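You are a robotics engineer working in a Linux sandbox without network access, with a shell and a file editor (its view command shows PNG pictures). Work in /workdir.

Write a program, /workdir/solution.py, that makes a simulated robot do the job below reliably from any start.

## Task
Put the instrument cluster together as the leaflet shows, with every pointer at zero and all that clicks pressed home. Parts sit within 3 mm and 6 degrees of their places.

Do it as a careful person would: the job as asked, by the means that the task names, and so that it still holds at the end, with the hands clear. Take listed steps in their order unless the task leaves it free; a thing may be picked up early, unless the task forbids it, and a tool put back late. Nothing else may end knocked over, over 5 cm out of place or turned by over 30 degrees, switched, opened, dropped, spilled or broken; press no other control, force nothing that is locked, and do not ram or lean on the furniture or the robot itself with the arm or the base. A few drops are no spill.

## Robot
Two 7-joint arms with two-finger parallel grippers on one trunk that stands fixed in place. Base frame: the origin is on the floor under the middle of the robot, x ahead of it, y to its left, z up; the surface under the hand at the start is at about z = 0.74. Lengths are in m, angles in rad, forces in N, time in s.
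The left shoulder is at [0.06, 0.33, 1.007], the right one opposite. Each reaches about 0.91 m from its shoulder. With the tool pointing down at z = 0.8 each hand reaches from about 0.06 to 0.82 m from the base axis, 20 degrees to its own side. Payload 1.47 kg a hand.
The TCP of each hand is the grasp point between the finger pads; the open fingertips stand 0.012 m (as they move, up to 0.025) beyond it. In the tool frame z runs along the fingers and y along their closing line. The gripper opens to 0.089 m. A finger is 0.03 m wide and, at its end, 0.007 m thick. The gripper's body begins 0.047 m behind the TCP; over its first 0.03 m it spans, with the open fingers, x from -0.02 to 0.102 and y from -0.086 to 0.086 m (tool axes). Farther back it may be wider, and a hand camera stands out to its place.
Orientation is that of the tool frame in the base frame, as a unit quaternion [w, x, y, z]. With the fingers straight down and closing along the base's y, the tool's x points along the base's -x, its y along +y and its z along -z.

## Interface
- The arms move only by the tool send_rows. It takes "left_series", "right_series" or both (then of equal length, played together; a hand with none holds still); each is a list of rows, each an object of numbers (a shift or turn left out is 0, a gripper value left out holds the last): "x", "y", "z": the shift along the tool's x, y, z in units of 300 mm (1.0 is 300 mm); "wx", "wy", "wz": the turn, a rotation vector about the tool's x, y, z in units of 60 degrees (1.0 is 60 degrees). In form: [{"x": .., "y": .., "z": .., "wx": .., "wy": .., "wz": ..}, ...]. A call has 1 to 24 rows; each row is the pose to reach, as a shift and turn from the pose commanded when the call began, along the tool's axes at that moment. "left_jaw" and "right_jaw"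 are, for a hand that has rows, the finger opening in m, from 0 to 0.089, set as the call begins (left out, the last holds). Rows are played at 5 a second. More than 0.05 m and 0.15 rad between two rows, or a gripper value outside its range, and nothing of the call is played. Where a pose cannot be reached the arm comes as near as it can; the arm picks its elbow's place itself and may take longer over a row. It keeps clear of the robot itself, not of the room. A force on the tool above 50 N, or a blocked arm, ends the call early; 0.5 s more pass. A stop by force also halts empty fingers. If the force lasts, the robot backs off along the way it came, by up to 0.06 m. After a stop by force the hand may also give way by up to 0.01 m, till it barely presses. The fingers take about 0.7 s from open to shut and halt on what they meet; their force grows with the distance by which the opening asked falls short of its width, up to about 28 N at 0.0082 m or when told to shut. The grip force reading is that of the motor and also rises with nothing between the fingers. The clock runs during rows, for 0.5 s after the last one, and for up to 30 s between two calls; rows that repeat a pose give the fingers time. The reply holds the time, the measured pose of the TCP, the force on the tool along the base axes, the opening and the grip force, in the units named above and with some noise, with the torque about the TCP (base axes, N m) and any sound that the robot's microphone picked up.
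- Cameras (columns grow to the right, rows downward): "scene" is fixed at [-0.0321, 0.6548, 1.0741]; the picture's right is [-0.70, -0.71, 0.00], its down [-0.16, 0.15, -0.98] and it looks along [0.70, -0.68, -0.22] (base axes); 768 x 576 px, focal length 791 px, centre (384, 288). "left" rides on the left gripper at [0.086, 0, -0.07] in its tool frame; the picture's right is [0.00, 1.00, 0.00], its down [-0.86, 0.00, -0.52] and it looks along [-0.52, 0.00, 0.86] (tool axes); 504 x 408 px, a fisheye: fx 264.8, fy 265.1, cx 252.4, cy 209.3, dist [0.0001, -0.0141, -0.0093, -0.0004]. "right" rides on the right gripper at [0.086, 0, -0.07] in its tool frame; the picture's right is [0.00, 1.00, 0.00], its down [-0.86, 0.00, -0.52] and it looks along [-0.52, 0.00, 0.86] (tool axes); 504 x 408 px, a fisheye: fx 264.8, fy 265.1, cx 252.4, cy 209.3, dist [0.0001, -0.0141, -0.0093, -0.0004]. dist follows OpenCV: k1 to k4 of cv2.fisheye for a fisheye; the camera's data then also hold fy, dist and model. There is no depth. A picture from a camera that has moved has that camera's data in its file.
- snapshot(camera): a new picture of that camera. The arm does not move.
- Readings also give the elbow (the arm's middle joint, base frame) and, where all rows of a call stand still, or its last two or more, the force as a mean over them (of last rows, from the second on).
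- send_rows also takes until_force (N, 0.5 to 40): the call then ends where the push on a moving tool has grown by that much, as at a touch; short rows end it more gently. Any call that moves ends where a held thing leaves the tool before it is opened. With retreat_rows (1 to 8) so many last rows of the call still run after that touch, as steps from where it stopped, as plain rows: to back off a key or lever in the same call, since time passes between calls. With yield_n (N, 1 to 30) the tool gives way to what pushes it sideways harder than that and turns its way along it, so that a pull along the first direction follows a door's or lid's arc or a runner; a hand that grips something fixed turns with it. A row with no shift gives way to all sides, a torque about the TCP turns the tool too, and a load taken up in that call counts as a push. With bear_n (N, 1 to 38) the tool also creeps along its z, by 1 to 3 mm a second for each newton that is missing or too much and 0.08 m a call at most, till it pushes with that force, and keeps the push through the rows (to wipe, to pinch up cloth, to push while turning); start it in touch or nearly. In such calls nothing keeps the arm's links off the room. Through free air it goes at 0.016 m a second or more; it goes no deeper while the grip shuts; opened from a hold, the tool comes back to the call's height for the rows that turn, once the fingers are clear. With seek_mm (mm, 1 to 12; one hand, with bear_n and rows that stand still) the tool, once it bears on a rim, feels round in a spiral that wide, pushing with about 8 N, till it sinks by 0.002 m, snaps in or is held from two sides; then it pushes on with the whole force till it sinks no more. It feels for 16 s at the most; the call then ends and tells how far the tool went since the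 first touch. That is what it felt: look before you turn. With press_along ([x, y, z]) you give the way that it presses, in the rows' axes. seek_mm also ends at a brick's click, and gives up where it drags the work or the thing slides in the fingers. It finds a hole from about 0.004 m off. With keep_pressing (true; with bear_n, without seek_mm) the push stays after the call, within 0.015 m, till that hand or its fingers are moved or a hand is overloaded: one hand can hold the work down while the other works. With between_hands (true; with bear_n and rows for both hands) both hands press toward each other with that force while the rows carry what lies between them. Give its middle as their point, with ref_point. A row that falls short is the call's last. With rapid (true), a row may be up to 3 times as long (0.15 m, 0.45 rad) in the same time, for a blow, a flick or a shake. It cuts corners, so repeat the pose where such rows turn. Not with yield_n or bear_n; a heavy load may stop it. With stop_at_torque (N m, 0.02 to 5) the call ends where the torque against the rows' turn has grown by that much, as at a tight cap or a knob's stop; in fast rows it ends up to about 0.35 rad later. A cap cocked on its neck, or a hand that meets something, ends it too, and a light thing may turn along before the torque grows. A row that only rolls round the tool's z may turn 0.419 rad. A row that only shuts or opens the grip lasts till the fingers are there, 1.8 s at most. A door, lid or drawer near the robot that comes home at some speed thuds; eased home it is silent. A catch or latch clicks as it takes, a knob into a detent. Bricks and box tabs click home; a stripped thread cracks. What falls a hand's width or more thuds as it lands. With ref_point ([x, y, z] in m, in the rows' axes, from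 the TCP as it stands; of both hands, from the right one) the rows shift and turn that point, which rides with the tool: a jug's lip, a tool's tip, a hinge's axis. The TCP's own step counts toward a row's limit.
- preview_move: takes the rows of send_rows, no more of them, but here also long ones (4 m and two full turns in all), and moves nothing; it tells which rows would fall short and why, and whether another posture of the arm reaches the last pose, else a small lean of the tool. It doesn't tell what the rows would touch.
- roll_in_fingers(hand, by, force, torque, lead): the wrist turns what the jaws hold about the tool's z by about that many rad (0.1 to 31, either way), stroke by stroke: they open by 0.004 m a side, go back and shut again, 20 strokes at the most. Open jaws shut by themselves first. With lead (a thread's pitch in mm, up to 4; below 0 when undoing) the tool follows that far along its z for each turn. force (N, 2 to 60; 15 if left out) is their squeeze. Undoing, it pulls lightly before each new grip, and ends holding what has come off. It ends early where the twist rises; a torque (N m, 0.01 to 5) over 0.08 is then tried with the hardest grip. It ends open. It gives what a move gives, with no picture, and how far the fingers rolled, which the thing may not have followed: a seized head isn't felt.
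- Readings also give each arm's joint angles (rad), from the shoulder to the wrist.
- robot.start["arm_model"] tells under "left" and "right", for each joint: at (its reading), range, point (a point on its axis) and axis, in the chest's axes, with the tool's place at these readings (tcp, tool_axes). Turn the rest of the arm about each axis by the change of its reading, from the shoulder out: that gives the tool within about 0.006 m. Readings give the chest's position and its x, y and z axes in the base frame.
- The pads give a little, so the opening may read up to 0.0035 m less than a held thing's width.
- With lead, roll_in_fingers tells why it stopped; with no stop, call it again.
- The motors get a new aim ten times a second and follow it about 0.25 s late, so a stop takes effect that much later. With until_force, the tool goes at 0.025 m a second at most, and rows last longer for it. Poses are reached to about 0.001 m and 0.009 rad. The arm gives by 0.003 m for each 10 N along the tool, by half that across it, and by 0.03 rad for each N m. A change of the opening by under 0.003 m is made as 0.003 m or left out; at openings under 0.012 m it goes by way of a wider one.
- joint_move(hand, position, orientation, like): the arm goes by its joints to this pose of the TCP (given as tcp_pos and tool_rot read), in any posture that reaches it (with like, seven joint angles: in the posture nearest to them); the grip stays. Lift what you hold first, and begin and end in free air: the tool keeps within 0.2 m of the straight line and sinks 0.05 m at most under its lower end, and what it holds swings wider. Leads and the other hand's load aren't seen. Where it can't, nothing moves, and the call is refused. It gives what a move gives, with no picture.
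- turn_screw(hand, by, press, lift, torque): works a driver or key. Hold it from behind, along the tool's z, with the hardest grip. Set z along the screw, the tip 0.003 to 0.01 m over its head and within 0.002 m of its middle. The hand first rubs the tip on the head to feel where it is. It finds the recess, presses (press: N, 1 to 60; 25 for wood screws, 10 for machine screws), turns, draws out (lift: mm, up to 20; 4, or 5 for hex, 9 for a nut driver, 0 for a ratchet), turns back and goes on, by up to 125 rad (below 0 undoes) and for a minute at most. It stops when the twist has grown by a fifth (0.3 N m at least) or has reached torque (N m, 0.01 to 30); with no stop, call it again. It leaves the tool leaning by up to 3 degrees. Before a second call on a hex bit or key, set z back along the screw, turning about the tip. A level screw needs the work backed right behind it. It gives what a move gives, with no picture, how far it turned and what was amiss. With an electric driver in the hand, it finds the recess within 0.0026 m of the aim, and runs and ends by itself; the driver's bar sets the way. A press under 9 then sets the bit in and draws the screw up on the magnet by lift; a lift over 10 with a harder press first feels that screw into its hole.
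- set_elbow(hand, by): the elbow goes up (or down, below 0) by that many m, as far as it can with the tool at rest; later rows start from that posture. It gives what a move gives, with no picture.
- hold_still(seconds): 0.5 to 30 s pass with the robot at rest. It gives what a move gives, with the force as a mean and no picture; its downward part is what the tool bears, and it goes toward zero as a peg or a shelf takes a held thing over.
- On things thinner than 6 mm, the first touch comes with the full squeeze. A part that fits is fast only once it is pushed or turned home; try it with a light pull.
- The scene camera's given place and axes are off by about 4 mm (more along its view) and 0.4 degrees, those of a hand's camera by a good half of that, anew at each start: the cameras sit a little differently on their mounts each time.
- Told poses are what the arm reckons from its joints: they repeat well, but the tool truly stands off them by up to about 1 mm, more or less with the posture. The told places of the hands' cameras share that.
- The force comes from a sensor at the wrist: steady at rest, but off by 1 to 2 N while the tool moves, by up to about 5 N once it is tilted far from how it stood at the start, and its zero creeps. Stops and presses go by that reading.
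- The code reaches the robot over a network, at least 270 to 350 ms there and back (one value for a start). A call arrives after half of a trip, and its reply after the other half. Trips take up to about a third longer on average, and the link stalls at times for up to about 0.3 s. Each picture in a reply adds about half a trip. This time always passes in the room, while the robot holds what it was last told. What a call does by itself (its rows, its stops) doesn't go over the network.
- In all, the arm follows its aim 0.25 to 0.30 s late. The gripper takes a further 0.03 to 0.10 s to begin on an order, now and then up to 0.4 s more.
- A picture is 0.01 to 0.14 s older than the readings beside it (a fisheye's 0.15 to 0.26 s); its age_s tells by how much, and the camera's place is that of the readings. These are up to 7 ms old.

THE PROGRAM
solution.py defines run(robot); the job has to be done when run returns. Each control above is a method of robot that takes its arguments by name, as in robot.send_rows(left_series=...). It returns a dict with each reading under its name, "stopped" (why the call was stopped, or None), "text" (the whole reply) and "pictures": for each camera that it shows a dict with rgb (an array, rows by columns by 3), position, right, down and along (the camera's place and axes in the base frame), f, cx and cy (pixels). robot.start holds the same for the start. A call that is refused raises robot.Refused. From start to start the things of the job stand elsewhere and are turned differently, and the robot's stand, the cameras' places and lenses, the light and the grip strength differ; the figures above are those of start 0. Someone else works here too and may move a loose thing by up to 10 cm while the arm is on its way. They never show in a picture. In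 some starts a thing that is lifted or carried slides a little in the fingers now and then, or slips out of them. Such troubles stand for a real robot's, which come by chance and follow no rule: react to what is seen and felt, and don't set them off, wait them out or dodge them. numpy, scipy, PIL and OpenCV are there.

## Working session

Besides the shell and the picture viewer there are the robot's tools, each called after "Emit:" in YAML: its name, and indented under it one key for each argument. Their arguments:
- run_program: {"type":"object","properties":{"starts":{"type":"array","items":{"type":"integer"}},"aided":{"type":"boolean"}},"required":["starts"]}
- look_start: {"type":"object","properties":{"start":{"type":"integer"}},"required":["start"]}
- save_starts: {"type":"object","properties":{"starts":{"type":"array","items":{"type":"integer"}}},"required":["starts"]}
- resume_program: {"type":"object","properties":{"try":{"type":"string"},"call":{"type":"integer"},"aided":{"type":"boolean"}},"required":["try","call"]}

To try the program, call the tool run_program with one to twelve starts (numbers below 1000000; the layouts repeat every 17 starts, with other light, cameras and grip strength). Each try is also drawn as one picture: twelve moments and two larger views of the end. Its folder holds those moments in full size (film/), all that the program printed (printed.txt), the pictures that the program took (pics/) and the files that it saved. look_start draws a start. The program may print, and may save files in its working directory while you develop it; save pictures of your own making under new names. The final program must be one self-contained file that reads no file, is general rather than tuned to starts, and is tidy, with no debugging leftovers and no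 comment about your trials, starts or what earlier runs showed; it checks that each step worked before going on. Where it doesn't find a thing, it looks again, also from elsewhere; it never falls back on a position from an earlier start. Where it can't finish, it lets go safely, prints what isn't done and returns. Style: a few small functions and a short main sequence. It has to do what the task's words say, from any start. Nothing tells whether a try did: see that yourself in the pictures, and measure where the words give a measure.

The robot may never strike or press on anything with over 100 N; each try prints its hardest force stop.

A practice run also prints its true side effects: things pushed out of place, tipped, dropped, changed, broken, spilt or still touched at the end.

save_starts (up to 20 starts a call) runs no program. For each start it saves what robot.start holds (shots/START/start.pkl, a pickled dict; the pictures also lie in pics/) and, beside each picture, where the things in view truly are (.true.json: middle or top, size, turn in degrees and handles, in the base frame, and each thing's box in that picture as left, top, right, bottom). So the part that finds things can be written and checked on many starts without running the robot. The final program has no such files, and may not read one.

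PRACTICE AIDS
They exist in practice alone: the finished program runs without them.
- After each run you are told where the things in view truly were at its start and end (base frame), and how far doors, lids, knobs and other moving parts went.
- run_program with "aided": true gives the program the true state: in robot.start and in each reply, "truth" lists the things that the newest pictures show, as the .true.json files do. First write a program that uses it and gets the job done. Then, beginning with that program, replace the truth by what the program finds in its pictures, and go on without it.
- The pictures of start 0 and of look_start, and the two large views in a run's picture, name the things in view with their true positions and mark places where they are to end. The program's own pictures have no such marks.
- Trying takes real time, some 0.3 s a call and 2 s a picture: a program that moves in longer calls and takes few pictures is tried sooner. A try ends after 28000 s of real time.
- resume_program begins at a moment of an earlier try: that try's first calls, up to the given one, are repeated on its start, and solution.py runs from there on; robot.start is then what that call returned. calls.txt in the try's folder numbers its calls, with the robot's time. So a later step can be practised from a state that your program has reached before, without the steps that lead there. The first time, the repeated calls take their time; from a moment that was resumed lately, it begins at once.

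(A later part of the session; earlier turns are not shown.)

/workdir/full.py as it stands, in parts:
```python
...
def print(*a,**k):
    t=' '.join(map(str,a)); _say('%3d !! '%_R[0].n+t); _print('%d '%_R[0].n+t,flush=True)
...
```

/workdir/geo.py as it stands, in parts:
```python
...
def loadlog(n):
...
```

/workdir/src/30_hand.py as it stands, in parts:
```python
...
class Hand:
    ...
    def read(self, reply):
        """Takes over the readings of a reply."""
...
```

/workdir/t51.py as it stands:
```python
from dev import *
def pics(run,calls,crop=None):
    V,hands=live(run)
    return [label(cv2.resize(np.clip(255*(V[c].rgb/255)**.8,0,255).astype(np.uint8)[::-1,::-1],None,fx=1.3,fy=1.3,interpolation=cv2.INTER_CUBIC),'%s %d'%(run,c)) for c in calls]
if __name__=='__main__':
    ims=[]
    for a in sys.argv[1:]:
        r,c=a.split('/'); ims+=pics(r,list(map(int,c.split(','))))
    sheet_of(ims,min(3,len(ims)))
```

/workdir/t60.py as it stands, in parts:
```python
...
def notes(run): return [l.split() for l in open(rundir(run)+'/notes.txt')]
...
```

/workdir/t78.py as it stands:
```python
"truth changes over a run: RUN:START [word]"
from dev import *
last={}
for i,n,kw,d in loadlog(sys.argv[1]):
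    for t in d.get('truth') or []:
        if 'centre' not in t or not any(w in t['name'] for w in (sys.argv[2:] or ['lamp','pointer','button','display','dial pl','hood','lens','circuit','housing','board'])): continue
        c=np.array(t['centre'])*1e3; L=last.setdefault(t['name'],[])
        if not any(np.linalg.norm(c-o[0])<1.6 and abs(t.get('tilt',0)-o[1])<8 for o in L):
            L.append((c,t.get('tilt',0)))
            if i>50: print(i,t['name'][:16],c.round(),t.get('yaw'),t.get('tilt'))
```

```bash
cd /workdir && cat src/20_vision.py; cat dev.py | head -120
```

```text
# ---------------------------------------------------------------- pictures

class View:
    """A picture of a hand's camera, with the pose of the tool that took it."""

    def __init__(self, picture, hand):
        self.hand, self.tool, self.width, self.maps = hand, hand.pose, hand.width, {}
        self.rgb = picture['rgb'].astype(np.float32)
        self.focal = np.array([picture['f'], picture['fy']])
        self.centre = np.array([picture['cx'], picture['cy']]) - 0.5
        self.dist = np.array([*picture['dist'][::-1], 1.0])
        self.gripper = gripper_shape(self.width, grow=1.2)
        red, green, blue = np.log(cv2.GaussianBlur(self.rgb, (0, 0), 0.6) + 3).transpose(2, 0, 1)
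        self.tint = np.dstack([red - green, blue - green, green])

    @property
    def camera(self):
        return self.tool @ self.hand.mount

    def project(self, points):
        """Pixels of points given in the camera's frame."""
        r = np.linalg.norm(points[..., :2], axis=-1) + 1e-12
        angle = np.arctan2(r, points[..., 2])
        return self.centre + self.focal * points[..., :2] * (angle * np.polyval(self.dist, angle ** 2) / r)[..., None]

    def shows(self, points, others=()):
        """Which points of the camera's frame are in the picture and hidden by neither the gripper nor other things."""
        pixels, size = self.project(points), np.array(self.rgb.shape[1::-1])
        seen = ((pixels > 3) & (pixels < size - 4)).all(-1) & (unit(points)[..., 2] > 0.53)
        seen &= ~self.gripper.hides(self.hand.mount[:3, 3], apply(self.hand.mount, points), 0.0)
        for other in others:
            into = inv(other.pose) @ self.camera
            rays, centre = unit(points), apply(inv(into), other.shape.middle)
            near = seen & (np.linalg.norm(np.cross(rays, centre), axis=-1) < other.shape.radius)
            seen[near] = ~other.shape.hides(into[:3, 3], apply(into, points[near]))
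        return seen

    def closeness(self, point, others=()):
        """How well a point of the base frame is seen: zero if it is not."""
        point = apply(inv(self.camera), [point])
        return (self.shows(point, others) * point[:, 2] / (point ** 2).sum())[0]

    def white(self):
        """The tint of white in this camera, from the blue of the kit boards."""
        tints, blue = self.tint.reshape(-1, 3), np.array(BLUE[:2])
        for tolerance in (0.25, 0.15, 0.08, 0.05, 0.05):
            near = tints[(np.abs(tints[:, :2] - blue) < tolerance).all(1) & (tints[:, 2] > 3.3)]
            if len(near) < 1500:
                return None
            blue = np.median(near[:, :2], 0)
        return np.median(near, 0) - (*BLUE[:2], -0.48)

    def balanced(self):
        """The tint against white; a channel at the camera's limit is taken to be as bright as the brightest."""
        u, v, light = (self.tint - self.hand.white).transpose(2, 0, 1)
        channels, full = np.array([u + light, light, v + light]), self.rgb.transpose(2, 0, 1) > 247
        red, green, blue = np.where(full, channels.max(0), channels)
        return np.dstack([red - green, blue - green, np.where(full[1], np.maximum(green, 0.1), green)])

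    def likeness(self, colour, pixels):
        """How like a colour the picture is at these pixels, from 0 to 1."""
        if colour not in self.maps:
            u, v, light = (self.balanced() - (colour.u, colour.v, 0)).transpose(2, 0, 1)
            off = ((u / colour.stretch) ** 2 + (v + colour.slant * u) ** 2) / colour.tolerance ** 2
            within = np.clip(0.5 + 4 * np.minimum(light - colour.dark, colour.light - light), 0, 1)
            self.maps[colour] = (within / (1 + off ** 2)).astype(np.float32)
        return sample(self.maps[colour], pixels)

    def seen(self, colour, points):
        """How like a colour these points of the base frame look; zero where they are out of sight."""
        points = apply(inv(self.camera), points)
        return self.shows(points) * self.likeness(colour, self.project(points))

    def find_edges(self, T, edges, reach):
        """For each edge sample the strongest step in colour across it: pixel, normal and weight."""
        points = apply(T, edges[:, :3])
        pixels = self.project(points)
        along = unit(self.project(points + 1e-4 * edges[:, 3:6] @ T[:3, :3].T) - pixels)
        normal = along[:, ::-1] * (1, -1)
        offsets = np.arange(-reach - 1, reach + 1.01, 0.25)
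        across = pixels[:, None] + offsets[:, None] * normal[:, None]
        profile = sum(sample(self.rgb, across + k * along[:, None], cv2.INTER_CUBIC) for k in (-1, 0, 1)) / 3
        step, offsets = profile[:, 6:] - profile[:, :-6], offsets[3:-3]
        strength = np.where(edges[:, 6:] == 0, np.linalg.norm(step, axis=2), edges[:, 6:] * step.sum(2) / 1.7)
        before, here, after = strength[:, :-2], strength[:, 1:-1], strength[:, 2:]
        peaks = np.where((here >= before) & (here > after), here, 0) / (1 + (offsets[1:-1] / reach) ** 2)
        best = np.arange(len(edges)), peaks.argmax(1)
        a, b, c = before[best], here[best], after[best]
        offset = offsets[1:-1][best[1]] + 0.25 * np.clip((a - c) / (2 * (a - 2 * b + c) - 1e-6), -1, 1)
        return pixels + offset[:, None] * normal, normal, np.clip((peaks[best] - 5) / 20, 0, 1)


def sample(image, pixels, how=cv2.INTER_LINEAR):
    return cv2.remap(image, pixels.astype(np.float32), None, how)


# ---------------------------------------------------------------- finding parts

@lru_cache(None)
def template(shape, rest):
    """A resting shape seen from above: its pose over the ground, pixel size, height, and its colours' masks by yaw."""
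    T = pose(-apply(shape.rests[rest], shape.middle) * (1, 1, 0)) @ shape.rests[rest]
    pixel = float(np.clip(shape.radius / MM / 14, 1.2, 3.5))
    count = int(shape.radius / MM / pixel) + 5
    steps = (np.arange(3 * (2 * count + 1)) - 3 * count - 1) * pixel / 3
    eye = apply(inv(T), (0, 0, 20.0))
    depth, paint = shape.cast(eye, unit(apply(inv(T), grid(steps, steps)) - eye))
    masks, turned = {}, {}
    for colour in shape.keys:
        inner = (paint == shape.colours.index(colour)).astype(np.float32)
        if inner.sum() > 60:
            outer = cv2.dilate(inner, cv2.getStructuringElement(cv2.MORPH_ELLIPSE, (21, 21))) - inner
            masks[colour] = 9 * cv2.resize(inner / inner.sum() - outer / outer.sum(), (2 * count + 1,) * 2,
                                           interpolation=cv2.INTER_AREA)
    for yaw in range(0, 360, 3 if shape.big else 15):
        about = cv2.getRotationMatrix2D((count, count), -yaw, 1)
        new = np.array([cv2.warpAffine(mask, about, mask.shape) for mask in masks.values()])
        if all(np.abs(new - old).sum() > 0.13 * np.abs(new).sum() for old in turned.values()):
            turned[yaw] = new
    return T, pixel, 20 - np.median(depth[paint >= 0]), list(masks), turned


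def sightings(view, shape, ground, centre, reach, others=()):
    """Score, pose and the point seen, for the places within reach mm that look like a shape resting at this height."""
    for rest in range(len(shape.rests)):
        T, pixel, height, colours, turned = template(shape, rest)
        steps = np.arange(-reach, reach, pixel)
        plane = grid(steps, steps) + (*centre[:2], ground + height)
        points = apply(inv(view.camera), plane)
        seen, pixels = view.shows(points, others), view.project(points)
        layers = [np.where(seen, view.likeness(colour, pixels), np.float32(0.3)) for colour in colours]
        scores = [np.prod([cv2.filter2D(layer, -1, mask).clip(0) for layer, mask in zip(layers, masks)], 0)
                  for masks in turned.values()]
        best, yaws = np.max(scores, 0) ** (1 / len(colours)), np.array(list(turned))[np.argmax(scores, 0)]
        for _ in range(6):
            row, column = np.unravel_index(best.argmax(), best.shape)
            if best[row, column] > 0.2:
                place = pose((*plane[row, column, :2], ground)) @ turn(z=yaws[row, column]) @ T
                yield float(best[row, column]), place, plane[row, column]
            cv2.circle(best, (int(column), int(row)), int(shape.radius / MM / pixel), -1, -1)


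def fit_edges(pairs, place, spread, reaches):
    """Finds the parameters x for which the marks of shapes best match pictures.

    pairs holds (view, shape, other things in the way); place(x) gives each shape's pose in
    its camera, and spread how far each parameter is expected to be from zero.
    Returns x and the share of the edges that were found where they belong.
    """
    spread = np.asarray(spread, float)
    x, share = np.zeros(len(spread)), 0.0
    for reach in reaches:
        found = []
        for k, ((view, shape, others), T) in enumerate(zip(pairs, place(x))):
            edges = shape.edges(inv(T)[:3, 3])
            if others is not None:
                edges = edges[~shape.hides(inv(T)[:3, 3], edges[:, :3]) & view.shows(apply(T, edges[:, :3]), others)]
            if len(edges) > 8:
                found.append((k, view, edges[:, :3], *view.find_edges(T, edges, reach)))
        if not found:
            return x, 0.0

        def misses(x):
            poses = place(x)
            return np.concatenate([((view.project(apply(poses[k], points)) - pixels) * normal).sum(1)
                                   for k, view, points, pixels, normal, _ in found])
        clear = np.concatenate([f[-1] for f in found])
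        miss, change = misses(x), np.zeros(len(x))
        slopes = np.stack([(misses(x + 0.01 * e) - miss) / 0.01 for e in np.eye(len(x))], 1)
        for scale in (0.6, 0.4, 0.25, 0.2, 0.2):
            weight = 4 * clear / (1 + ((miss + slopes @ change) / (scale * reach)) ** 2) ** 2
            change = -np.linalg.solve(slopes.T * weight @ slopes + np.diag(spread ** -2),
                                      slopes.T * weight @ miss + x / spread ** 2)
        x = x + change
        share = np.mean((clear > 0.15) & (np.abs(miss + slopes @ change) < 0.7))
    return x, share


def nudge(x):
    return shift(*x[:3]) @ turn(*x[3:6])


FIXED = 1e-3
FLAT = (5, 5, 2, FIXED, FIXED, 4)
WIDE = (7, 5, 3.5, 2.5, 1.5, 1.5)


def along_axes(spread, T=np.eye(4)):
    """A spread along and about the axes of one frame, as a matrix of moves in the frame T that stands in it."""
    return spread if np.ndim(spread) == 2 else np.diag(spread) @ np.kron(np.eye(2), T[:3, :3])


def locate(views, shape, guess, spread=FLAT, reaches=WIDE, others=()):
    """A part's pose near a guess, by its edges, and how well it matches; spread is along and about its axes."""
    cameras, moves = [inv(view.camera) @ guess for view in views], along_axes(spread)
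    x, share = fit_edges([(view, shape, others) for view in views],
                         lambda x: [C @ nudge(x @ moves) for C in cameras], np.ones(6), reaches)
    return guess @ nudge(x @ moves), share


def locate_near(views, shape, guess, moves, spread, others=()):
    """The best of the fits that start from a guess after each of some moves."""
    return max((locate(views, shape, guess @ move, spread, WIDE, others) for move in moves),
               key=lambda fit: fit[1] - 0.01 * apart(guess, fit[0])[0])


def resemblance(views, shape, T, others=()):
    """How well the pictures show each colour of a shape where it belongs, from 0 to 1."""
    steps, found = np.linspace(-1, 1, 80) * shape.radius / MM, [[] for _ in shape.colours]
    for view in views:
        C = inv(view.camera) @ T
        centre = apply(C, shape.middle)
        across = unit(np.cross(centre, (0.4, 1, 0)))
        rays = unit(apply(pose(centre, np.transpose([across, np.cross(unit(centre), across), unit(centre)])),
                          grid(steps, steps)))
        depth, paint = shape.cast(inv(C)[:3, 3], rays @ C[:3, :3])
        points = rays * np.minimum(depth, 1.0)[..., None]
        facing = np.hypot(*np.gradient(np.minimum(depth, 1.0))) < 2 * (steps[1] - steps[0]) * MM
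        seen, pixels = view.shows(points, others) & facing, view.project(points)
        for k, colour in enumerate(shape.colours):
            found[k] += view.likeness(colour, pixels)[seen & (paint == k)].tolist()
    return np.mean([(sum(values) + 3) / (len(values) + 10) for values in found])


def match(views, shape, guess, spread, others=()):
    """A part's pose near a guess, and how well its edges and colours match there, from 0 to 1."""
    T, share = locate(views, shape, guess, spread, (10, *WIDE) if shape.big else WIDE, others)
    return T, (share + resemblance(views, shape, T, others)) / 2


def match_around(views, shape, guess, spread, others=()):
    """The best match, starting from the guess and from either side of it wherever the spread is wide."""
    steps = [side * move for move in along_axes(spread) for side in (-1.3, 1.3)
             if np.linalg.norm(move / (1, 1, 1, 10, 10, 10)) > 1.1]
    return max((match(views, shape, guess @ nudge(step), spread, others) for step in [np.zeros(6), *steps]),
               key=lambda fit: fit[1] - 0.01 * apart(guess, fit[0])[0])


def settle(views, shape, guess, others=(), sure=False):
    """The pose of a resting part near a rough guess, turned the way that matches best, and how well it does.

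    Unless the pictures are sure to tell more, a small part is taken to lie level, at the height guessed.
    """
    spread = (6, 6, 2, shape.tips, shape.tips, 4) if shape.big else (3, 3, 2 if sure else 0.3, FIXED, FIXED, 10)
    fits = [match(views, shape, guess @ flip, along_axes(spread, guess @ flip), others) for flip in shape.flips]
    T, quality = max(fits, key=lambda fit: fit[1])
    if sure and not shape.big and shape.tips > 1:
        aslant, better = match_around(views, shape, T, along_axes((1, 1, 1, shape.tips, shape.tips, 5), T), others)
        if better > quality + 0.08 and apart(T, aslant)[1] > 10:
            return aslant, better
    return T, quality


def settle_pointer(views, shape, guess, others):
    """The pose and match of a pointer near a guess; on its side, it may hold its needle at any height."""
    def hub(T):
        return pose(apply(T, (0, 0, -5 * MM))) @ turn(z=heading(T))
    T, quality = settle(views, shape, hub(guess) @ shift(z=5), others, sure=True)
    if 0.35 < quality < 0.85:
        sides = sorted((hub(T) @ turn(z=yaw) @ turn(y=-rise) @ turn(x=90) @ shift(z=5)
                        for yaw in range(0, 360, 20) for rise in (-10, 15, 40, 65, 85)),
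                       key=lambda side: -resemblance(views, shape, side, others))
        lying = max((match(views, shape, side, (3, 3, 3, 4, 10, 15), others) for side in sides[:8]),
                    key=lambda fit: fit[1])
        fits = (T, quality), lying, settle(views, shape, hub(lying[0]) @ shift(z=5), others, sure=True)
        T, quality = max(fits, key=lambda fit: fit[1] + 0.035 * (fit is lying))
    return end_for_end(shape, T) if T[:3, 2] @ guess[:3, 2] < -0.3 else T, quality


def end_for_end(shape, T):
    return T @ turn(x=180) @ shift(z=-2 * shape.middle[2] / MM)


def wrong_end(view, part):
    """Tells whether a pointer or button is the other way round: its foot has a hole, a hub a groove near its top."""
    C, radius, middle = inv(view.camera) @ part.pose, part.shape.solids[0].r / MM, part.shape.middle[2] / MM
    eye = unit(inv(C)[:3, 3] - (0, 0, middle * MM))

    def shades(rings):
        return np.median(sample(view.tint[..., 0] + view.tint[..., 2], view.project(apply(C, rings[..., :3]))), 1)
    if part.shape is not BUTTON and abs(part.pose[2, 2]) < 0.5:
        rings = np.array([ring(0, 0, z, radius, n=36) for z in np.linspace(-0.5, -9.5, 28)])
        flank = shades(rings[:, np.argsort(-rings[0, :, :3] @ eye)[:9]])
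        top, foot = (flank[:-6] + flank[6:] - 2 * flank[3:-3]).reshape(2, -1).max(1)
        note('groove', part.shape.name, top - foot, part.pose)
        return foot > top + 0.1
    hole, rim = shades(np.array([ring(0, 0, 2 * middle * (eye[2] < 0), r) for r in (0.8, 0.78 * radius)]))
    note('hole', part.shape.name, rim - hole, part.pose)
    return abs(eye[2]) > 0.35 and (rim - hole > 0.5) != (eye[2] < 0)


def calibrate(hand, views, parts):
    """Finds how the camera sits on its hand from its own fingers and from level parts; returns how well all fits."""
    pairs = [pair for view in views
             for pair in [(view, gripper_shape(view.width), None)] + [(view, part.shape, ()) for part in parts]]

    def poses(x):
        return [level(part.pose) @ shift(*p[:3]) @ turn(z=p[3]) for part, p in zip(parts, x[6:].reshape(-1, 4))]

    def place(x):
        mount = inv(CAMERA @ nudge(x))
        return [mount @ T for view in views for T in (np.eye(4), *(inv(view.tool) @ T for T in poses(x)))]
    x, share = fit_edges(pairs, place, [3, 3, 5, 0.4, 0.4, 0.4] + [6, 6, 6, 3] * len(parts), (14, 10) + WIDE)
    hand.mount = CAMERA @ nudge(x)
    for part, T in zip(parts, poses(x)):
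        part.pose = T
    return share
"""offline helpers: exec the sources, rebuild views from logs"""
import glob,sys,types
import numpy as np
from PIL import Image
import geo
from geo import loadlog,withrgb,rundir
from sheet import tile
np.set_printoptions(suppress=True,precision=3,linewidth=200)
for _f in sorted(glob.glob('/workdir/src/*.py')): exec(compile(open(_f).read(),_f,'exec'))
def note(*a): pass
class FakeHand:
    def __init__(s,side): s.side=side; s.mount=CAMERA; s.width=88.9; s.white=None
def toldpose(d,c):
    w,x,y,z=d[c+'_tool_rot']; return pose(d[c+'_tcp_pos'],Rotation.from_quat([x,y,z,w]).as_matrix())
def views_of(n,hands=None):
    hands=hands or {c:FakeHand(c) for c in('left','right')}; out=[]
    for i,name,kw,d in loadlog(n):
        for c in hands:
            if c+'_grip_width' in d: hands[c].width=d[c+'_grip_width']*1e3; hands[c].pose=toldpose(d,c)
            if c in d['pictures'] and 'file' in d['pictures'][c]:
                v=View(withrgb(d['pictures'][c]),hands[c]); v.call=i; v.side=c; v.truth=d.get('truth'); out.append(v)
    return out,hands
def at(x,y,z,yaw=-90): return pose((x,y,z))@turn(z=yaw)
def show(T): return np.r_[T[:3,3]*1e3,heading(T),np.degrees(np.arccos(np.clip(T[2,2],-1,1)))].round(2)
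def overlay(v,items,k=3,crop=None,gamma=0.75):
    im=cv2.resize((255*(v.rgb/255)**gamma).astype(np.uint8),None,fx=k,fy=k,interpolation=cv2.INTER_CUBIC); px=[]
    for j,(shape,T) in enumerate(items):
        C=inv(v.camera)@T; E=shape.edges(inv(C)[:3,3]); P=apply(C,E[:,:3]); ok=v.shows(P)
        for u,o in zip(v.project(P),ok):
            cv2.circle(im,(int((u[0]+.5)*k),int((u[1]+.5)*k)),1,[(255,0,0),(255,255,0),(0,255,255),(255,0,255)][j%4] if o else (90,90,255),-1)
        px.append(v.project(P).mean(0))
    if crop:
        im=np.pad(im,((crop,crop),(crop,crop),(0,0))); c=np.clip((px[0]*k).astype(int),0,[504*k,408*k])+crop; im=im[c[1]-crop//2:c[1]+crop//2,c[0]-crop//2:c[0]+crop//2]
    return np.ascontiguousarray(im[::-1,::-1])
import pickle
def survey(n):
    d=glob.glob('/workdir/runs/01[67]_start%d'%n)[0]; f=open(d+'/log.pkl','rb'); hands={c:FakeHand(c) for c in('left','right')}; V=[]; truth={}
    while True:
        try: i,name,kw,r=pickle.load(f)
        except EOFError: break
        for t in r.get('truth') or []: truth[(t['name'],tuple(t['centre']))]=t
        for c in hands:
            if c+'_grip_width' in r: hands[c].pose=toldpose(r,c)
            if c in r['pictures']:
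                p=dict(r['pictures'][c]); p['rgb']=np.array(Image.open(d+'/lp/'+p['key']).convert('RGB')); v=View(p,hands[c]); v.call=i; v.side=c; V.append(v)
    return V,hands,list(truth.values())
def named(truth,word): return [t for t in truth if word in t['name']]
def zoomed(v,P,size=40,px=200):
    g=(np.arange(px)+.5)*size/px-size/2
    W=np.array(P)+np.stack(np.broadcast_arrays(-g[:,None],-g[None,:],0),-1)*MM
    return np.clip(sample(v.rgb,v.project(apply(inv(v.camera),W)),cv2.INTER_CUBIC),0,255).astype(np.uint8)
def best_view(V,P):
    def cost(v):
        c=apply(inv(v.camera),np.array([P])); return np.linalg.norm(c)/max(unit(c)[0,2],.1)+(0 if v.shows(c)[0] else 9)
    return min(V,key=cost)

def off(A,B):
    D=inv(A)@B; return np.r_[D[:3,3]*1e3,np.degrees(rotvec(D))].round(2)
def truepose(t,shape):
    return pose(t['centre'])@turn(z=t['yaw'])@pose(-shape.middle)
def _ready(n):
    "survey views of a layout with calibrated, white balanced hands"
    V,hands,T=survey(n); V=[v for v in V if v.call>0]; H=truepose(named(T,'housing')[0],HOUSING)
    for c,h in hands.items():
        W=[v for v in V if v.side==c]; h.white=W[-2].white(); P=[Part(HOUSING,H),Part(CIRCUIT,H@shift(0,150,-16.4))]; h.share=calibrate(h,W[-2:],P); h.housing=P[0].pose; h.circuit=P[1].pose
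    return V,hands,T,H

def ready(n):
    import os
    V,hands,T=survey(n); V=[v for v in V if v.call>0]; T=[t for t in T if 'yaw' in t]; H=truepose(named(T,'housing')[0],HOUSING); f='/workdir/v/cal%d.pkl'%n
    if not os.path.exists(f):
        _,h2,_,_=_ready(n); pickle.dump({c:h.__dict__ for c,h in h2.items()},open(f,'wb'))
    for c,d in pickle.load(open(f,'rb')).items(): hands[c].__dict__.update(d)
    return V,hands,T,H
def patchview(v,shape,T,size=None,px=240,extra=()):
    "a zoomed view with the outline of the painted shape"
    c=apply(inv(v.camera)@T,shape.middle); half=size or shape.radius/MM+6
    across=unit(np.cross((0,1,0),c)); F=pose(c,np.transpose([-across,-np.cross(unit(c),across),unit(c)])); st=np.linspace(-half,half,px); P=apply(F,grid(st,st))
    im=np.clip(255*(np.maximum(sample(v.rgb,v.project(P),cv2.INTER_CUBIC),0)/255)**.8,0,255).astype(np.uint8)
    for k,(sh,W) in enumerate([(shape,T),*extra]):
        I=inv(W)@v.camera; d,paint=sh.cast(I[:3,3],unit(P)@I[:3,:3].T)
        e=(paint!=np.roll(paint,1,0))|(paint!=np.roll(paint,1,1)); im[e]=[(255,0,0),(255,255,0),(0,255,255)][k%3]
    return im
def label(im,t): cv2.putText(im,str(t),(2,12),0,.42,(255,255,0),1); return im

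def live(n):
    "views of a full run by call, with the hands calibrated as in that run"
    V,hands=views_of(n); V={v.call:v for v in V if v.call>0}
    for l in open(rundir(n)+'/notes.txt'):
        w=l.split()
        if w[1:2]==['calibrated']:
            h=hands[w[2]]; x=list(map(float,w[4:])); h.mount=CAMERA@nudge(x); h.white=V[max(c for c in V if c<int(w[0]))].white()
    return V,hands
def sheet_of(ims,cols,name='v/a.png'):
    h,w=ims[0].shape[:2]; out=np.zeros((h*((len(ims)-1)//cols+1),w*cols,3),np.uint8)
    for k,im in enumerate(ims): out[k//cols*h:k//cols*h+h,k%cols*w:k%cols*w+w]=im
    Image.fromarray(out).save(name)
```

```bash
cd /workdir && cat > t118.py <<'E'
import glob,re,sys,numpy as np
rows=[]
for f in sorted(glob.glob('runs/0[34]*/notes.txt')):
    run=int(f.split('/')[1][:3])
    if run<int(sys.argv[1]): continue
    L=open(f).read().split('\n'); sec=None; cur=None
    for l in L:
        if l.startswith('=='):
            if cur and cur['overs']: rows.append(cur)
            cur=dict(f=f.split('/')[1],overs=[],touch=None,needle=[],err='',call=l,hand=None,shape='',rem=None,top=None) if l.startswith('== pointer') else None
        elif cur is not None:
            w=l.split()
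            if len(w)>2 and w[1]=='over': cur['overs'].append([float(x) for x in w[2:5]])
            if len(w)>2 and w[1]=='touch': cur['touch']=float(w[4]); cur['shape']=w[2]
            if len(w)>2 and w[1]=='top': cur['top']=float(w[2])
            if len(w)>2 and w[1]=='needle': cur['needle'].append([float(x) for x in w[5:]])
            if len(w)>2 and w[1]=='!!': cur['err']=' '.join(w[2:])
            if w[1:3]==['in','hand']: cur['hand']=[float(x) for x in w[5:]]
    if cur and cur['overs']: rows.append(cur)
print(len(rows))
for r in rows:
    if len(r['overs'])>1 or r['overs'][-1][0]>1.9 or r['err'] or abs(r['touch'])>1.2:
        print(r['f'],r['shape'],'touch',r['touch'],'q',r['hand'][0],'overs',[o[0] for o in r['overs']][:10],r['overs'][-1][1:],'top',r['top'],r['err'])
for sh in ('long','short'):
    R=[r for r in rows if r['shape']==sh]
    print(sh,len(R),'first',sum(len(r['overs'])==1 for r in R),np.histogram([r['overs'][-1][0] for r in R],np.arange(-1,3.6,.5))[0])
    print(' touch',np.percentile([r['touch'] for r in R],[0,5,25,50,75,95,100]))
    print(' q',np.percentile([r['hand'][0] for r in R],[0,5,25,50,75,95,100]))
E
python3 t118.py 33
```

```text
235
033_start50 short touch -1.48 q 0.58 overs [0.9] [0.1, 0.0] top 1.83 
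033_start50 short touch -0.34 q 0.7 overs [3.1, 2.9] [0.0, 0.4] top 1.43 
033_start55 long touch -1.96 q 0.72 overs [3.8, 3.3, 3.0] [-0.2, 0.7] top 1.72 
033_start55 long touch -1.48 q 0.77 overs [3.3, 3.6, 3.8, 3.8, 1.2] [0.4, 0.5] top 0.11 
033_start55 short touch -2.05 q 0.61 overs [4.3, 4.5, 4.9, 4.7, 5.6, 5.1, 3.6, 4.3, 5.0, 4.0] [-0.7, 0.5] top None pointer: the short pointer did not go in
033_start55 short touch -1.05 q 0.65 overs [3.9, 3.6, 4.0, 4.1, 5.4, 3.9, 4.8, 4.9, 4.1, 3.3] [1.2, -0.5] top 2.14 
033_start55 short touch -1.57 q 0.74 overs [1.0] [-0.1, 0.4] top 1.0 
033_start58 short touch -1.28 q 0.56 overs [1.2] [0.7, 0.0] top 1.47 
033_start60 long touch 0.06 q 0.78 overs [2.7] [-0.3, 0.2] top 1.16 
033_start60 short touch -0.42 q 0.64 overs [3.1, 1.1] [0.2, 0.2] top 1.45 
033_start60 short touch -0.52 q 0.64 overs [2.8] [0.0, -0.2] top 1.66 
033_start61 short touch -0.71 q 0.68 overs [3.4, 1.4] [0.6, 0.3] top 1.97 
033_start61 short touch -1.56 q 0.7 overs [3.0] [0.1, -0.1] top 1.46 
033_start62 long touch -0.44 q 0.73 overs [3.1, 0.9] [0.0, 0.3] top 1.33 
033_start62 short touch 0.26 q 0.7 overs [2.8] [0.0, -0.1] top 0.57 
033_start65 long touch -1.55 q 0.76 overs [0.9] [0.4, 0.2] top 1.25 
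033_start65 short touch -1.7 q 0.61 overs [3.4, 2.7] [0.5, 0.2] top 1.44 
033_start68 long touch -0.33 q 0.68 overs [3.5, 1.2] [0.3, 0.1] top 1.23 
033_start68 long touch -0.19 q 0.77 overs [2.8] [-0.3, -0.1] top 0.85 
033_start68 short touch -1.92 q 0.66 overs [3.5, 3.4, 1.5] [0.2, -0.1] top 1.86 
033_start68 short touch -2.28 q 0.65 overs [3.2, 3.5, 0.9] [0.3, 0.3] top 1.48 
033_start70 long touch -0.98 q 0.79 overs [2.7] [0.1, 0.0] top 0.96 
033_start70 short touch -1.85 q 0.62 overs [2.9] [0.3, -0.4] top 1.17 
033_start71 long touch -1.5 q 0.77 overs [1.0] [0.1, -0.5] top 1.47 
033_start76 long touch -2.4 q 0.73 overs [5.5, 5.8, 4.1, 3.3, 3.5, 4.2, 4.6, 1.2] [0.9, 0.2] top 1.59 
033_start76 long touch -1.06 q 0.74 overs [3.2, 2.8] [0.5, 0.0] top 1.3 
033_start76 short touch -1.46 q 0.71 overs [1.4] [0.0, 0.4] top 1.69 
033_start76 short touch -0.57 q 0.76 overs [4.1, 1.1] [0.5, 0.4] top 1.02 
033_start86 long touch -1.19 q 0.62 overs [3.3, 3.2, 3.5, 4.3, 1.3] [0.5, -0.3] top 1.41 
034_start38 long touch -0.57 q 0.72 overs [3.5, 1.0] [0.3, 0.0] top 1.55 
034_start38 long touch -1.37 q 0.52 overs [2.8] [0.1, -0.3] top 1.3 
034_start63 long touch -1.73 q 0.79 overs [1.0] [-0.5, -0.2] top 1.5 
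034_start63 short touch -1.24 q 0.69 overs [1.2] [0.0, 0.0] top 0.68 
034_start64 long touch -1.44 q 0.77 overs [3.5, 1.0] [0.3, 0.1] top 1.71 
034_start64 long touch -1.67 q 0.79 overs [4.1, 4.1, 5.2, 4.0, 4.2, 5.4, 3.2, 1.0] [1.2, 0.0] top 1.66 
034_start64 short touch -2.77 q 0.72 overs [4.3, 3.3, 3.8, 3.9, 4.9, 1.1] [0.9, 1.0] top 2.33 
034_start64 short touch -1.27 q 0.69 overs [3.4, 4.5, 4.4, 3.8, 2.5] [0.9, 0.3] top 1.26 
034_start67 short touch -1.36 q 0.63 overs [0.9] [0.1, -0.2] top 2.11 
034_start74 long touch -0.65 q 0.58 overs [3.0] [-0.2, 0.3] top 1.11 
034_start74 short touch -1.29 q 0.76 overs [4.1, 3.7, 3.4, 3.6, 3.8, 3.7, 3.9, 3.3, 1.2] [0.3, 0.2] top 2.16 
034_start77 long touch 0.68 q 0.82 overs [2.9] [0.3, 0.0] top 0.52 
034_start77 short touch -1.69 q 0.66 overs [4.7, 4.0, 4.5, 5.6, 1.0] [1.0, -0.4] top 2.61 
034_start77 short touch 0.47 q 0.7 overs [2.7] [0.0, 0.1] top 0.59 
034_start82 long touch -1.03 q 0.77 overs [5.3, 5.4, 0.9] [0.7, 0.3] top 1.48 
034_start85 short touch -2.32 q 0.47 overs [3.9, 1.3] [0.8, 0.5] top 1.53 
034_start93 long touch -1.31 q 0.79 overs [1.1] [0.1, -0.4] top 1.24 
034_start93 short touch -1.05 q 0.7 overs [3.6, 3.0, 0.6] [0.2, -0.1] top 1.41 
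038_start104 short touch -0.84 q 0.59 overs [3.4, 0.9] [0.7, -0.2] top 2.07 
038_start35 long touch -1.21 q 0.72 overs [1.2] [0.5, 0.2] top 1.31 
038_start35 short touch -0.0 q 0.69 overs [3.2, 1.0] [0.4, -0.4] top 1.05 
038_start80 long touch -0.38 q 0.72 overs [2.8] [0.4, 0.2] top 1.15 
038_start80 long touch 0.28 q 0.7 overs [3.2, 1.0] [-0.2, -0.2] top 1.15 
038_start80 short touch -1.78 q 0.7 overs [5.6, 4.0, 3.8, 4.6, 3.6, 3.2, 3.8, 1.2] [0.9, -0.8] top 1.74 
038_start81 short touch -1.09 q 0.62 overs [3.1, 3.0] [0.1, -0.5] top 1.74 
038_start84 long touch -1.39 q 0.76 overs [1.0] [0.0, 0.0] top 1.02 
038_start84 long touch 0.02 q 0.81 overs [3.6, 2.4] [0.0, -0.2] top 1.28 
038_start84 short touch -1.45 q 0.69 overs [1.1] [-0.2, -0.1] top 1.42 
038_start88 short touch -1.2 q 0.63 overs [2.9] [0.4, -0.2] top 1.37 
038_start89 short touch -0.6 q 0.62 overs [3.0] [0.3, -0.3] top 1.42 
038_start90 long touch -0.37 q 0.75 overs [2.9] [0.2, 0.1] top 1.77 
038_start90 short touch -0.53 q 0.6 overs [2.9] [-0.1, -0.1] top 1.3 
038_start92 long touch -0.19 q 0.74 overs [5.1, 1.0] [0.4, 0.5] top 0.9 
038_start92 long touch -0.57 q 0.58 overs [3.1, 0.9] [0.2, 0.1] top 1.18 
038_start92 short touch -0.25 q 0.68 overs [3.4, 4.4, 4.0, 3.6, 3.5, 3.5, 4.0, 1.0] [1.0, 0.7] top 1.35 
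038_start99 long touch -0.4 q 0.5 overs [3.0] [0.1, 0.2] top 1.21 
038_start99 short touch -1.24 q 0.59 overs [3.7, 3.9, 3.2, 4.7, 2.6] [0.5, -0.1] top 1.7 
038_start99 short touch -1.47 q 0.76 overs [0.9] [0.0, 0.2] top 0.14 
039_start100 short touch -1.36 q 0.58 overs [3.8, 0.7] [0.1, 0.5] top 1.8 
039_start100 short touch -1.38 q 0.66 overs [0.8] [-0.1, 0.0] top 1.59 
039_start106 short touch -1.82 q 0.62 overs [4.1, 3.8, 4.1, 1.1] [0.5, -0.1] top 2.3 
039_start106 short touch -1.69 q 0.63 overs [3.6, 3.8, 4.6, 1.5] [0.4, 0.2] top 2.2 
039_start108 long touch -1.02 q 0.76 overs [2.8] [0.3, 0.1] top 0.82 
039_start108 short touch -1.51 q 0.78 overs [2.9] [0.3, 0.6] top 1.69 
039_start108 short touch -1.23 q 0.68 overs [3.1, 3.7, 2.9] [0.4, 0.3] top 2.06 
039_start109 long touch -1.19 q 0.78 overs [5.5, 2.9] [0.1, 0.6] top 2.15 
039_start109 long touch -1.47 q 0.83 overs [3.9, 3.5, 1.4] [0.1, 0.6] top 2.44 
039_start109 short touch -2.26 q 0.63 overs [4.5, 0.9] [0.5, -0.5] top 2.31 
039_start109 short touch -1.53 q 0.69 overs [0.9] [0.3, 0.3] top 1.76 
039_start116 short touch -1.65 q 0.37 overs [3.8, 3.2, 1.6] [0.0, 0.3] top 1.49 
039_start121 long touch -1.76 q 0.78 overs [5.6, 5.4, 5.5, 1.0] [1.0, 1.0] top 2.29 
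039_start121 short touch -2.04 q 0.69 overs [3.9, 4.2, 4.0, 3.9, 5.1, 1.4] [1.1, -0.1] top 2.24 
039_start95 short touch -0.61 q 0.57 overs [3.7, 1.0] [0.5, 0.2] top 2.0 
039_start95 short touch -0.78 q 0.64 overs [2.6] [0.1, 0.5] top 0.93 
039_start97 long touch -0.11 q 0.85 overs [3.6, 1.4] [-0.4, -0.4] top 1.06 
039_start97 short touch -1.78 q 0.64 overs [5.5, 4.4, 4.3, 4.9, 5.5, 1.1] [1.3, 0.6] top 1.67 
039_start98 short touch -0.54 q 0.68 overs [3.8, 2.9] [0.0, -0.1] top 1.27 
039_start98 short touch -0.19 q 0.63 overs [3.3, 1.1] [0.1, 0.0] top 1.08 
041_start139 short touch -1.28 q 0.63 overs [0.9] [-0.3, 0.0] top 1.34 
041_start140 long touch -1.88 q 0.7 overs [3.7, 1.0] [0.4, 0.5] top 2.25 
041_start140 long touch -1.56 q 0.75 overs [3.5, 3.0] [0.5, -0.1] top 1.23 
041_start140 short touch -1.53 q 0.59 overs [3.3, 1.0] [0.4, -0.3] top 1.68 
041_start140 short touch -2.15 q 0.67 overs [4.0, 4.0, 4.2, 4.7, 3.2, 3.6, 3.0] [1.0, -0.1] top 2.01 
041_start141 short touch -1.61 q 0.66 overs [4.0, 2.7] [0.5, 0.0] top 1.3 
041_start141 short touch -1.21 q 0.67 overs [0.9] [-0.1, -0.2] top 0.94 
041_start142 long touch -0.53 q 0.79 overs [3.0, 2.8] [-0.4, 0.6] top 1.44 
041_start142 short touch -1.31 q 0.67 overs [3.4, 0.9] [0.3, -0.1] top 1.64 
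041_start143 long touch -1.67 q 0.75 overs [3.7, 2.9] [0.2, 0.4] top 2.01 
041_start143 short touch -0.95 q 0.61 overs [3.3, 3.4, 4.4, 1.0] [-0.1, 0.2] top 1.97 
041_start143 short touch -0.84 q 0.71 overs [3.6, 1.0] [0.3, 0.2] top 1.11 
041_start144 long touch -1.78 q 0.58 overs [4.9, 4.9, 2.9] [1.0, -1.0] top None pointer: the pointer is not on its spindle
041_start144 long touch -3.55 q 0.78 overs [5.3, 5.4, 5.3, 5.5, 5.4, 5.2, 5.2, 5.2, 5.4, 5.3] [-2.0, 3.0] top 2.31 pointer: the long pointer did not click
041_start145 short touch -1.72 q 0.68 overs [3.5, 3.3, 3.7, 0.9] [0.2, 0.1] top 1.94 
041_start146 short touch -1.97 q 0.64 overs [0.8] [-0.5, 0.3] top 1.39 
041_start146 short touch -1.31 q 0.7 overs [0.9] [-0.2, -0.1] top 1.17 
041_start147 long touch -1.18 q 0.61 overs [3.6, 3.5, 3.8, 1.1] [0.5, 0.4] top 1.62 
041_start147 short touch -1.76 q 0.69 overs [1.3] [-0.3, -0.1] top 1.92 
041_start153 short touch -0.37 q 0.65 overs [4.0, 4.9, 1.0] [0.7, 0.1] top 1.94 
041_start153 short touch -1.59 q 0.66 overs [2.9] [0.2, 0.0] top 1.56 
041_start154 long touch -1.15 q 0.8 overs [3.5, 2.9] [0.7, -0.3] top 1.78 
041_start154 short touch -1.88 q 0.61 overs [4.2, 5.4, 4.1, 4.3, 4.4, 0.5] [1.4, 0.0] top 1.85 
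041_start154 short touch -1.84 q 0.68 overs [3.5, 3.1, 3.3, 3.8, 3.9, 1.1] [0.4, 0.2] top 1.47 
long 118 first 91 [ 0  0  0 29 63  6  1 15  4]
 touch [-3.55   -1.7345 -1.02   -0.495  -0.1525  0.414   0.93  ]
 q [0.5    0.6055 0.73   0.76   0.78   0.81   0.85  ]
short 117 first 75 [ 0  0  0 32 57  7  0 16  4]
 touch [-2.77  -2.042 -1.47  -0.95  -0.42   0.274  1.08 ]
 q [0.37  0.558 0.62  0.66  0.69  0.744 0.8  ]
```

```bash
cd /workdir && python3 t78.py 41:144 pointer circuit dial 2>&1 | head -70; cat t113.py | head -40
```

```text
69 cluster circuit  [603. -30. 806.] -90.0 0
70 cluster circuit  [603. -29. 874.] -90.0 0
72 cluster circuit  [452. -30. 872.] -90.0 0
73 cluster circuit  [453. -30. 830.] -90.0 0
75 cluster circuit  [453. -30. 812.] -90.0 0
77 cluster circuit  [452. -30. 809.] -90.0 0
78 cluster circuit  [453. -31. 806.] -90.0 0
79 cluster circuit  [453. -30. 782.] -90.0 0
148 blue dial lamp [378.  85. 755.] -81.0 105
149 blue dial lamp [378.  85. 776.] -81.0 105
150 blue dial lamp [378.  85. 855.] -81.0 105
151 blue dial lamp [410. 257. 855.] -2.0 105
152 blue dial lamp [410. 256. 795.] -2.0 105
153 blue dial lamp [410. 256. 755.] -2.0 105
154 blue dial lamp [409. 257. 754.] 47.0 90
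168 blue dial lamp [411. 259. 754.] 47.0 90
169 blue dial lamp [411. 257. 754.] 43.0 90
171 blue dial lamp [410. 256. 774.] 44.0 90
172 blue dial lamp [410. 257. 854.] 44.0 90
173 blue dial lamp [484. 132. 883.] 60.0 30
174 blue dial lamp [482. 132. 852.] 60.0 30
190 blue dial lamp [482.  -8. 854.] -167.0 1
191 blue dial lamp [482.  -8. 806.] -167.0 1
193 blue dial lamp [478.  -4. 774.] -166.0 1
194 blue dial lamp [478.  -4. 771.] -166.0 1
195 blue dial lamp [479.  -4. 767.] -166.0 1
196 blue dial lamp [481.  -8. 772.] -166.0 1
197 blue dial lamp [481.  -8. 769.] -166.0 1
198 blue dial lamp [481.  -8. 764.] -166.0 1
200 blue dial lamp [480.  -9. 763.] -166.0 1
218 blue dial lamp [568. 118. 754.] -21.0 90
220 blue dial lamp [568. 118. 774.] -21.0 90
221 blue dial lamp [568. 118. 854.] -21.0 90
223 blue dial lamp [489. 129. 880.] 102.0 33
241 blue dial lamp [481. -51. 853.] 148.0 0
242 blue dial lamp [481. -50. 806.] 148.0 0
244 blue dial lamp [477. -54. 774.] 149.0 0
245 blue dial lamp [476. -54. 771.] 149.0 0
246 blue dial lamp [477. -54. 767.] 149.0 0
247 blue dial lamp [480. -50. 771.] 149.0 1
248 blue dial lamp [480. -50. 769.] 149.0 1
249 blue dial lamp [480. -50. 764.] 149.0 1
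269 blue dial lamp [467. 305. 754.] -120.0 90
285 blue dial lamp [466. 306. 775.] -122.0 90
286 blue dial lamp [410. 258. 794.] -135.0 90
306 blue dial lamp [412. 256. 853.] -137.0 90
324 blue dial lamp [422.  51. 854.] -17.0 1
325 blue dial lamp [423.  51. 806.] -17.0 1
327 blue dial lamp [426.  55. 775.] -17.0 1
328 blue dial lamp [426.  55. 770.] -17.0 0
329 blue dial lamp [426.  55. 767.] -17.0 0
330 blue dial lamp [423.  50. 772.] -17.0 0
331 blue dial lamp [424.  51. 769.] -17.0 0
332 blue dial lamp [425.  50. 764.] -17.0 0
352 blue dial lamp [392. 216. 754.] 5.0 90
354 blue dial lamp [392. 216. 774.] 5.0 90
355 blue dial lamp [392. 216. 855.] 6.0 90
373 blue dial lamp [ 424. -110.  853.] 64.0 0
374 blue dial lamp [ 424. -108.  805.] 64.0 0
376 blue dial lamp [ 428. -109.  774.] 64.0 0
377 blue dial lamp [ 428. -109.  771.] 64.0 0
378 blue dial lamp [ 429. -109.  767.] 64.0 0
379 blue dial lamp [ 424. -107.  772.] 64.0 0
380 blue dial lamp [ 424. -107.  769.] 64.0 0
381 blue dial lamp [ 424. -108.  764.] 64.0 0
382 blue dial lamp [423.  50. 763.] -17.0 0
407 dial plate [626. 279. 779.] 77.0 2
408 dial plate [626. 279. 844.] 77.0 2
410 dial plate [454. -30. 841.] -90.0 5
411 dial plate [453. -30. 818.] -90.0 5
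from t98 import *
def truth_at(run,call,word):
    last=None
    for i,n,kw,d in loadlog(run):
        if i>call: break
        for t in d.get('truth') or []:
            if word in t['name']: last=t
    return last
for d in sorted(glob.glob('runs/038_*'))+sorted(glob.glob('runs/034_*')):
    run='%d:%s'%(int(d[5:8]),d.split('start')[1]); L=open(d+'/notes.txt').read().split('\n')
    H=housing_of(run); V,B=bench_of(run,H); inh=False; k=0; overs=[]
    for l in L:
        if l.startswith('=='): inh=l.startswith('== hood')
        if inh and ' over ' in l: overs.append(l.split()[2])
        if inh and 'remeasure housing' in l and k==0: c0=int(l.split()[0])
        if inh and 'in hand' in l:
            k+=1
            if k==2:
                c=int(l.split()[0]); v=V[c]
                t=truth_at(run,c,'housing'); H=at(*t['centre'][:2],.778,t['yaw'])
                G=min((shift(0,-51.5,-6)@pinch(7,6,y) for y in (0,180)),key=lambda G:-(v.tool@inv(G))[0,1])
                hood=Part(HOOD,v.tool@inv(G)); D=Part(DIAL,H@shift(z=-1.3)); mv=[shift(x) for x in (0,-2.5,2.5)]
                out=[]
                for W,o in (([V[c0-2],V[c0]],[D]),([v],[D,hood]),([V[c0-2],V[c0],v],[D,hood])):
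                    for x in (-2,2):
                        A,s=locate_near(W,HOUSING,H@shift(x),mv,(2,2,1,FIXED,FIXED,1),o); out.append('%s %.2f'%(off(H,A)[[0,1,2,5]].round(1),s) if x<0 else '%.1f |'%off(H,A)[0])
    print(run,*out,overs[:5])
```

```bash
cd /workdir && cat > t119.py <<'E'
from t98 import *
run='41:144'
for i,n,kw,d in loadlog(run):
    if 425<=i<=464 or 500<=i<=520:
        T=[t for t in d.get('truth') or [] if ('pointer' in t['name'] or 'needle' in t['name']) and t['centre'][1]<.3 and abs(t['centre'][1]-.2244)>.005]
        print(i,n,np.round(np.array(d['left_tcp_pos'])*1e3,1),round(d['left_grip_width']*1e3,1),np.round(d['left_ft_force'],1),d['stopped'],[(np.round(np.array(t['centre'])*1e3,1).tolist(),t.get('yaw'),t.get('tilt')) for t in T])
    if i==425:
        for t in d['truth']: print(t)
E
python3 t119.py 2>&1 | cut -c1-260; python3 t51.py 41:144/433,442,461,510
```

```text
Traceback (most recent call last):
  File "/workdir/t119.py", line 6, in <module>
    print(i,n,np.round(np.array(d['left_tcp_pos'])*1e3,1),round(d['left_grip_width']*1e3,1),np.round(d['left_ft_force'],1),d['stopped'],[(np.round(np.array(t['centre'])*1e3,1).tolist(),t.get('yaw'),t.get('tilt')) for t in T])
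                                ~^^^^^^^^^^^^^^^^
KeyError: 'left_tcp_pos'
```

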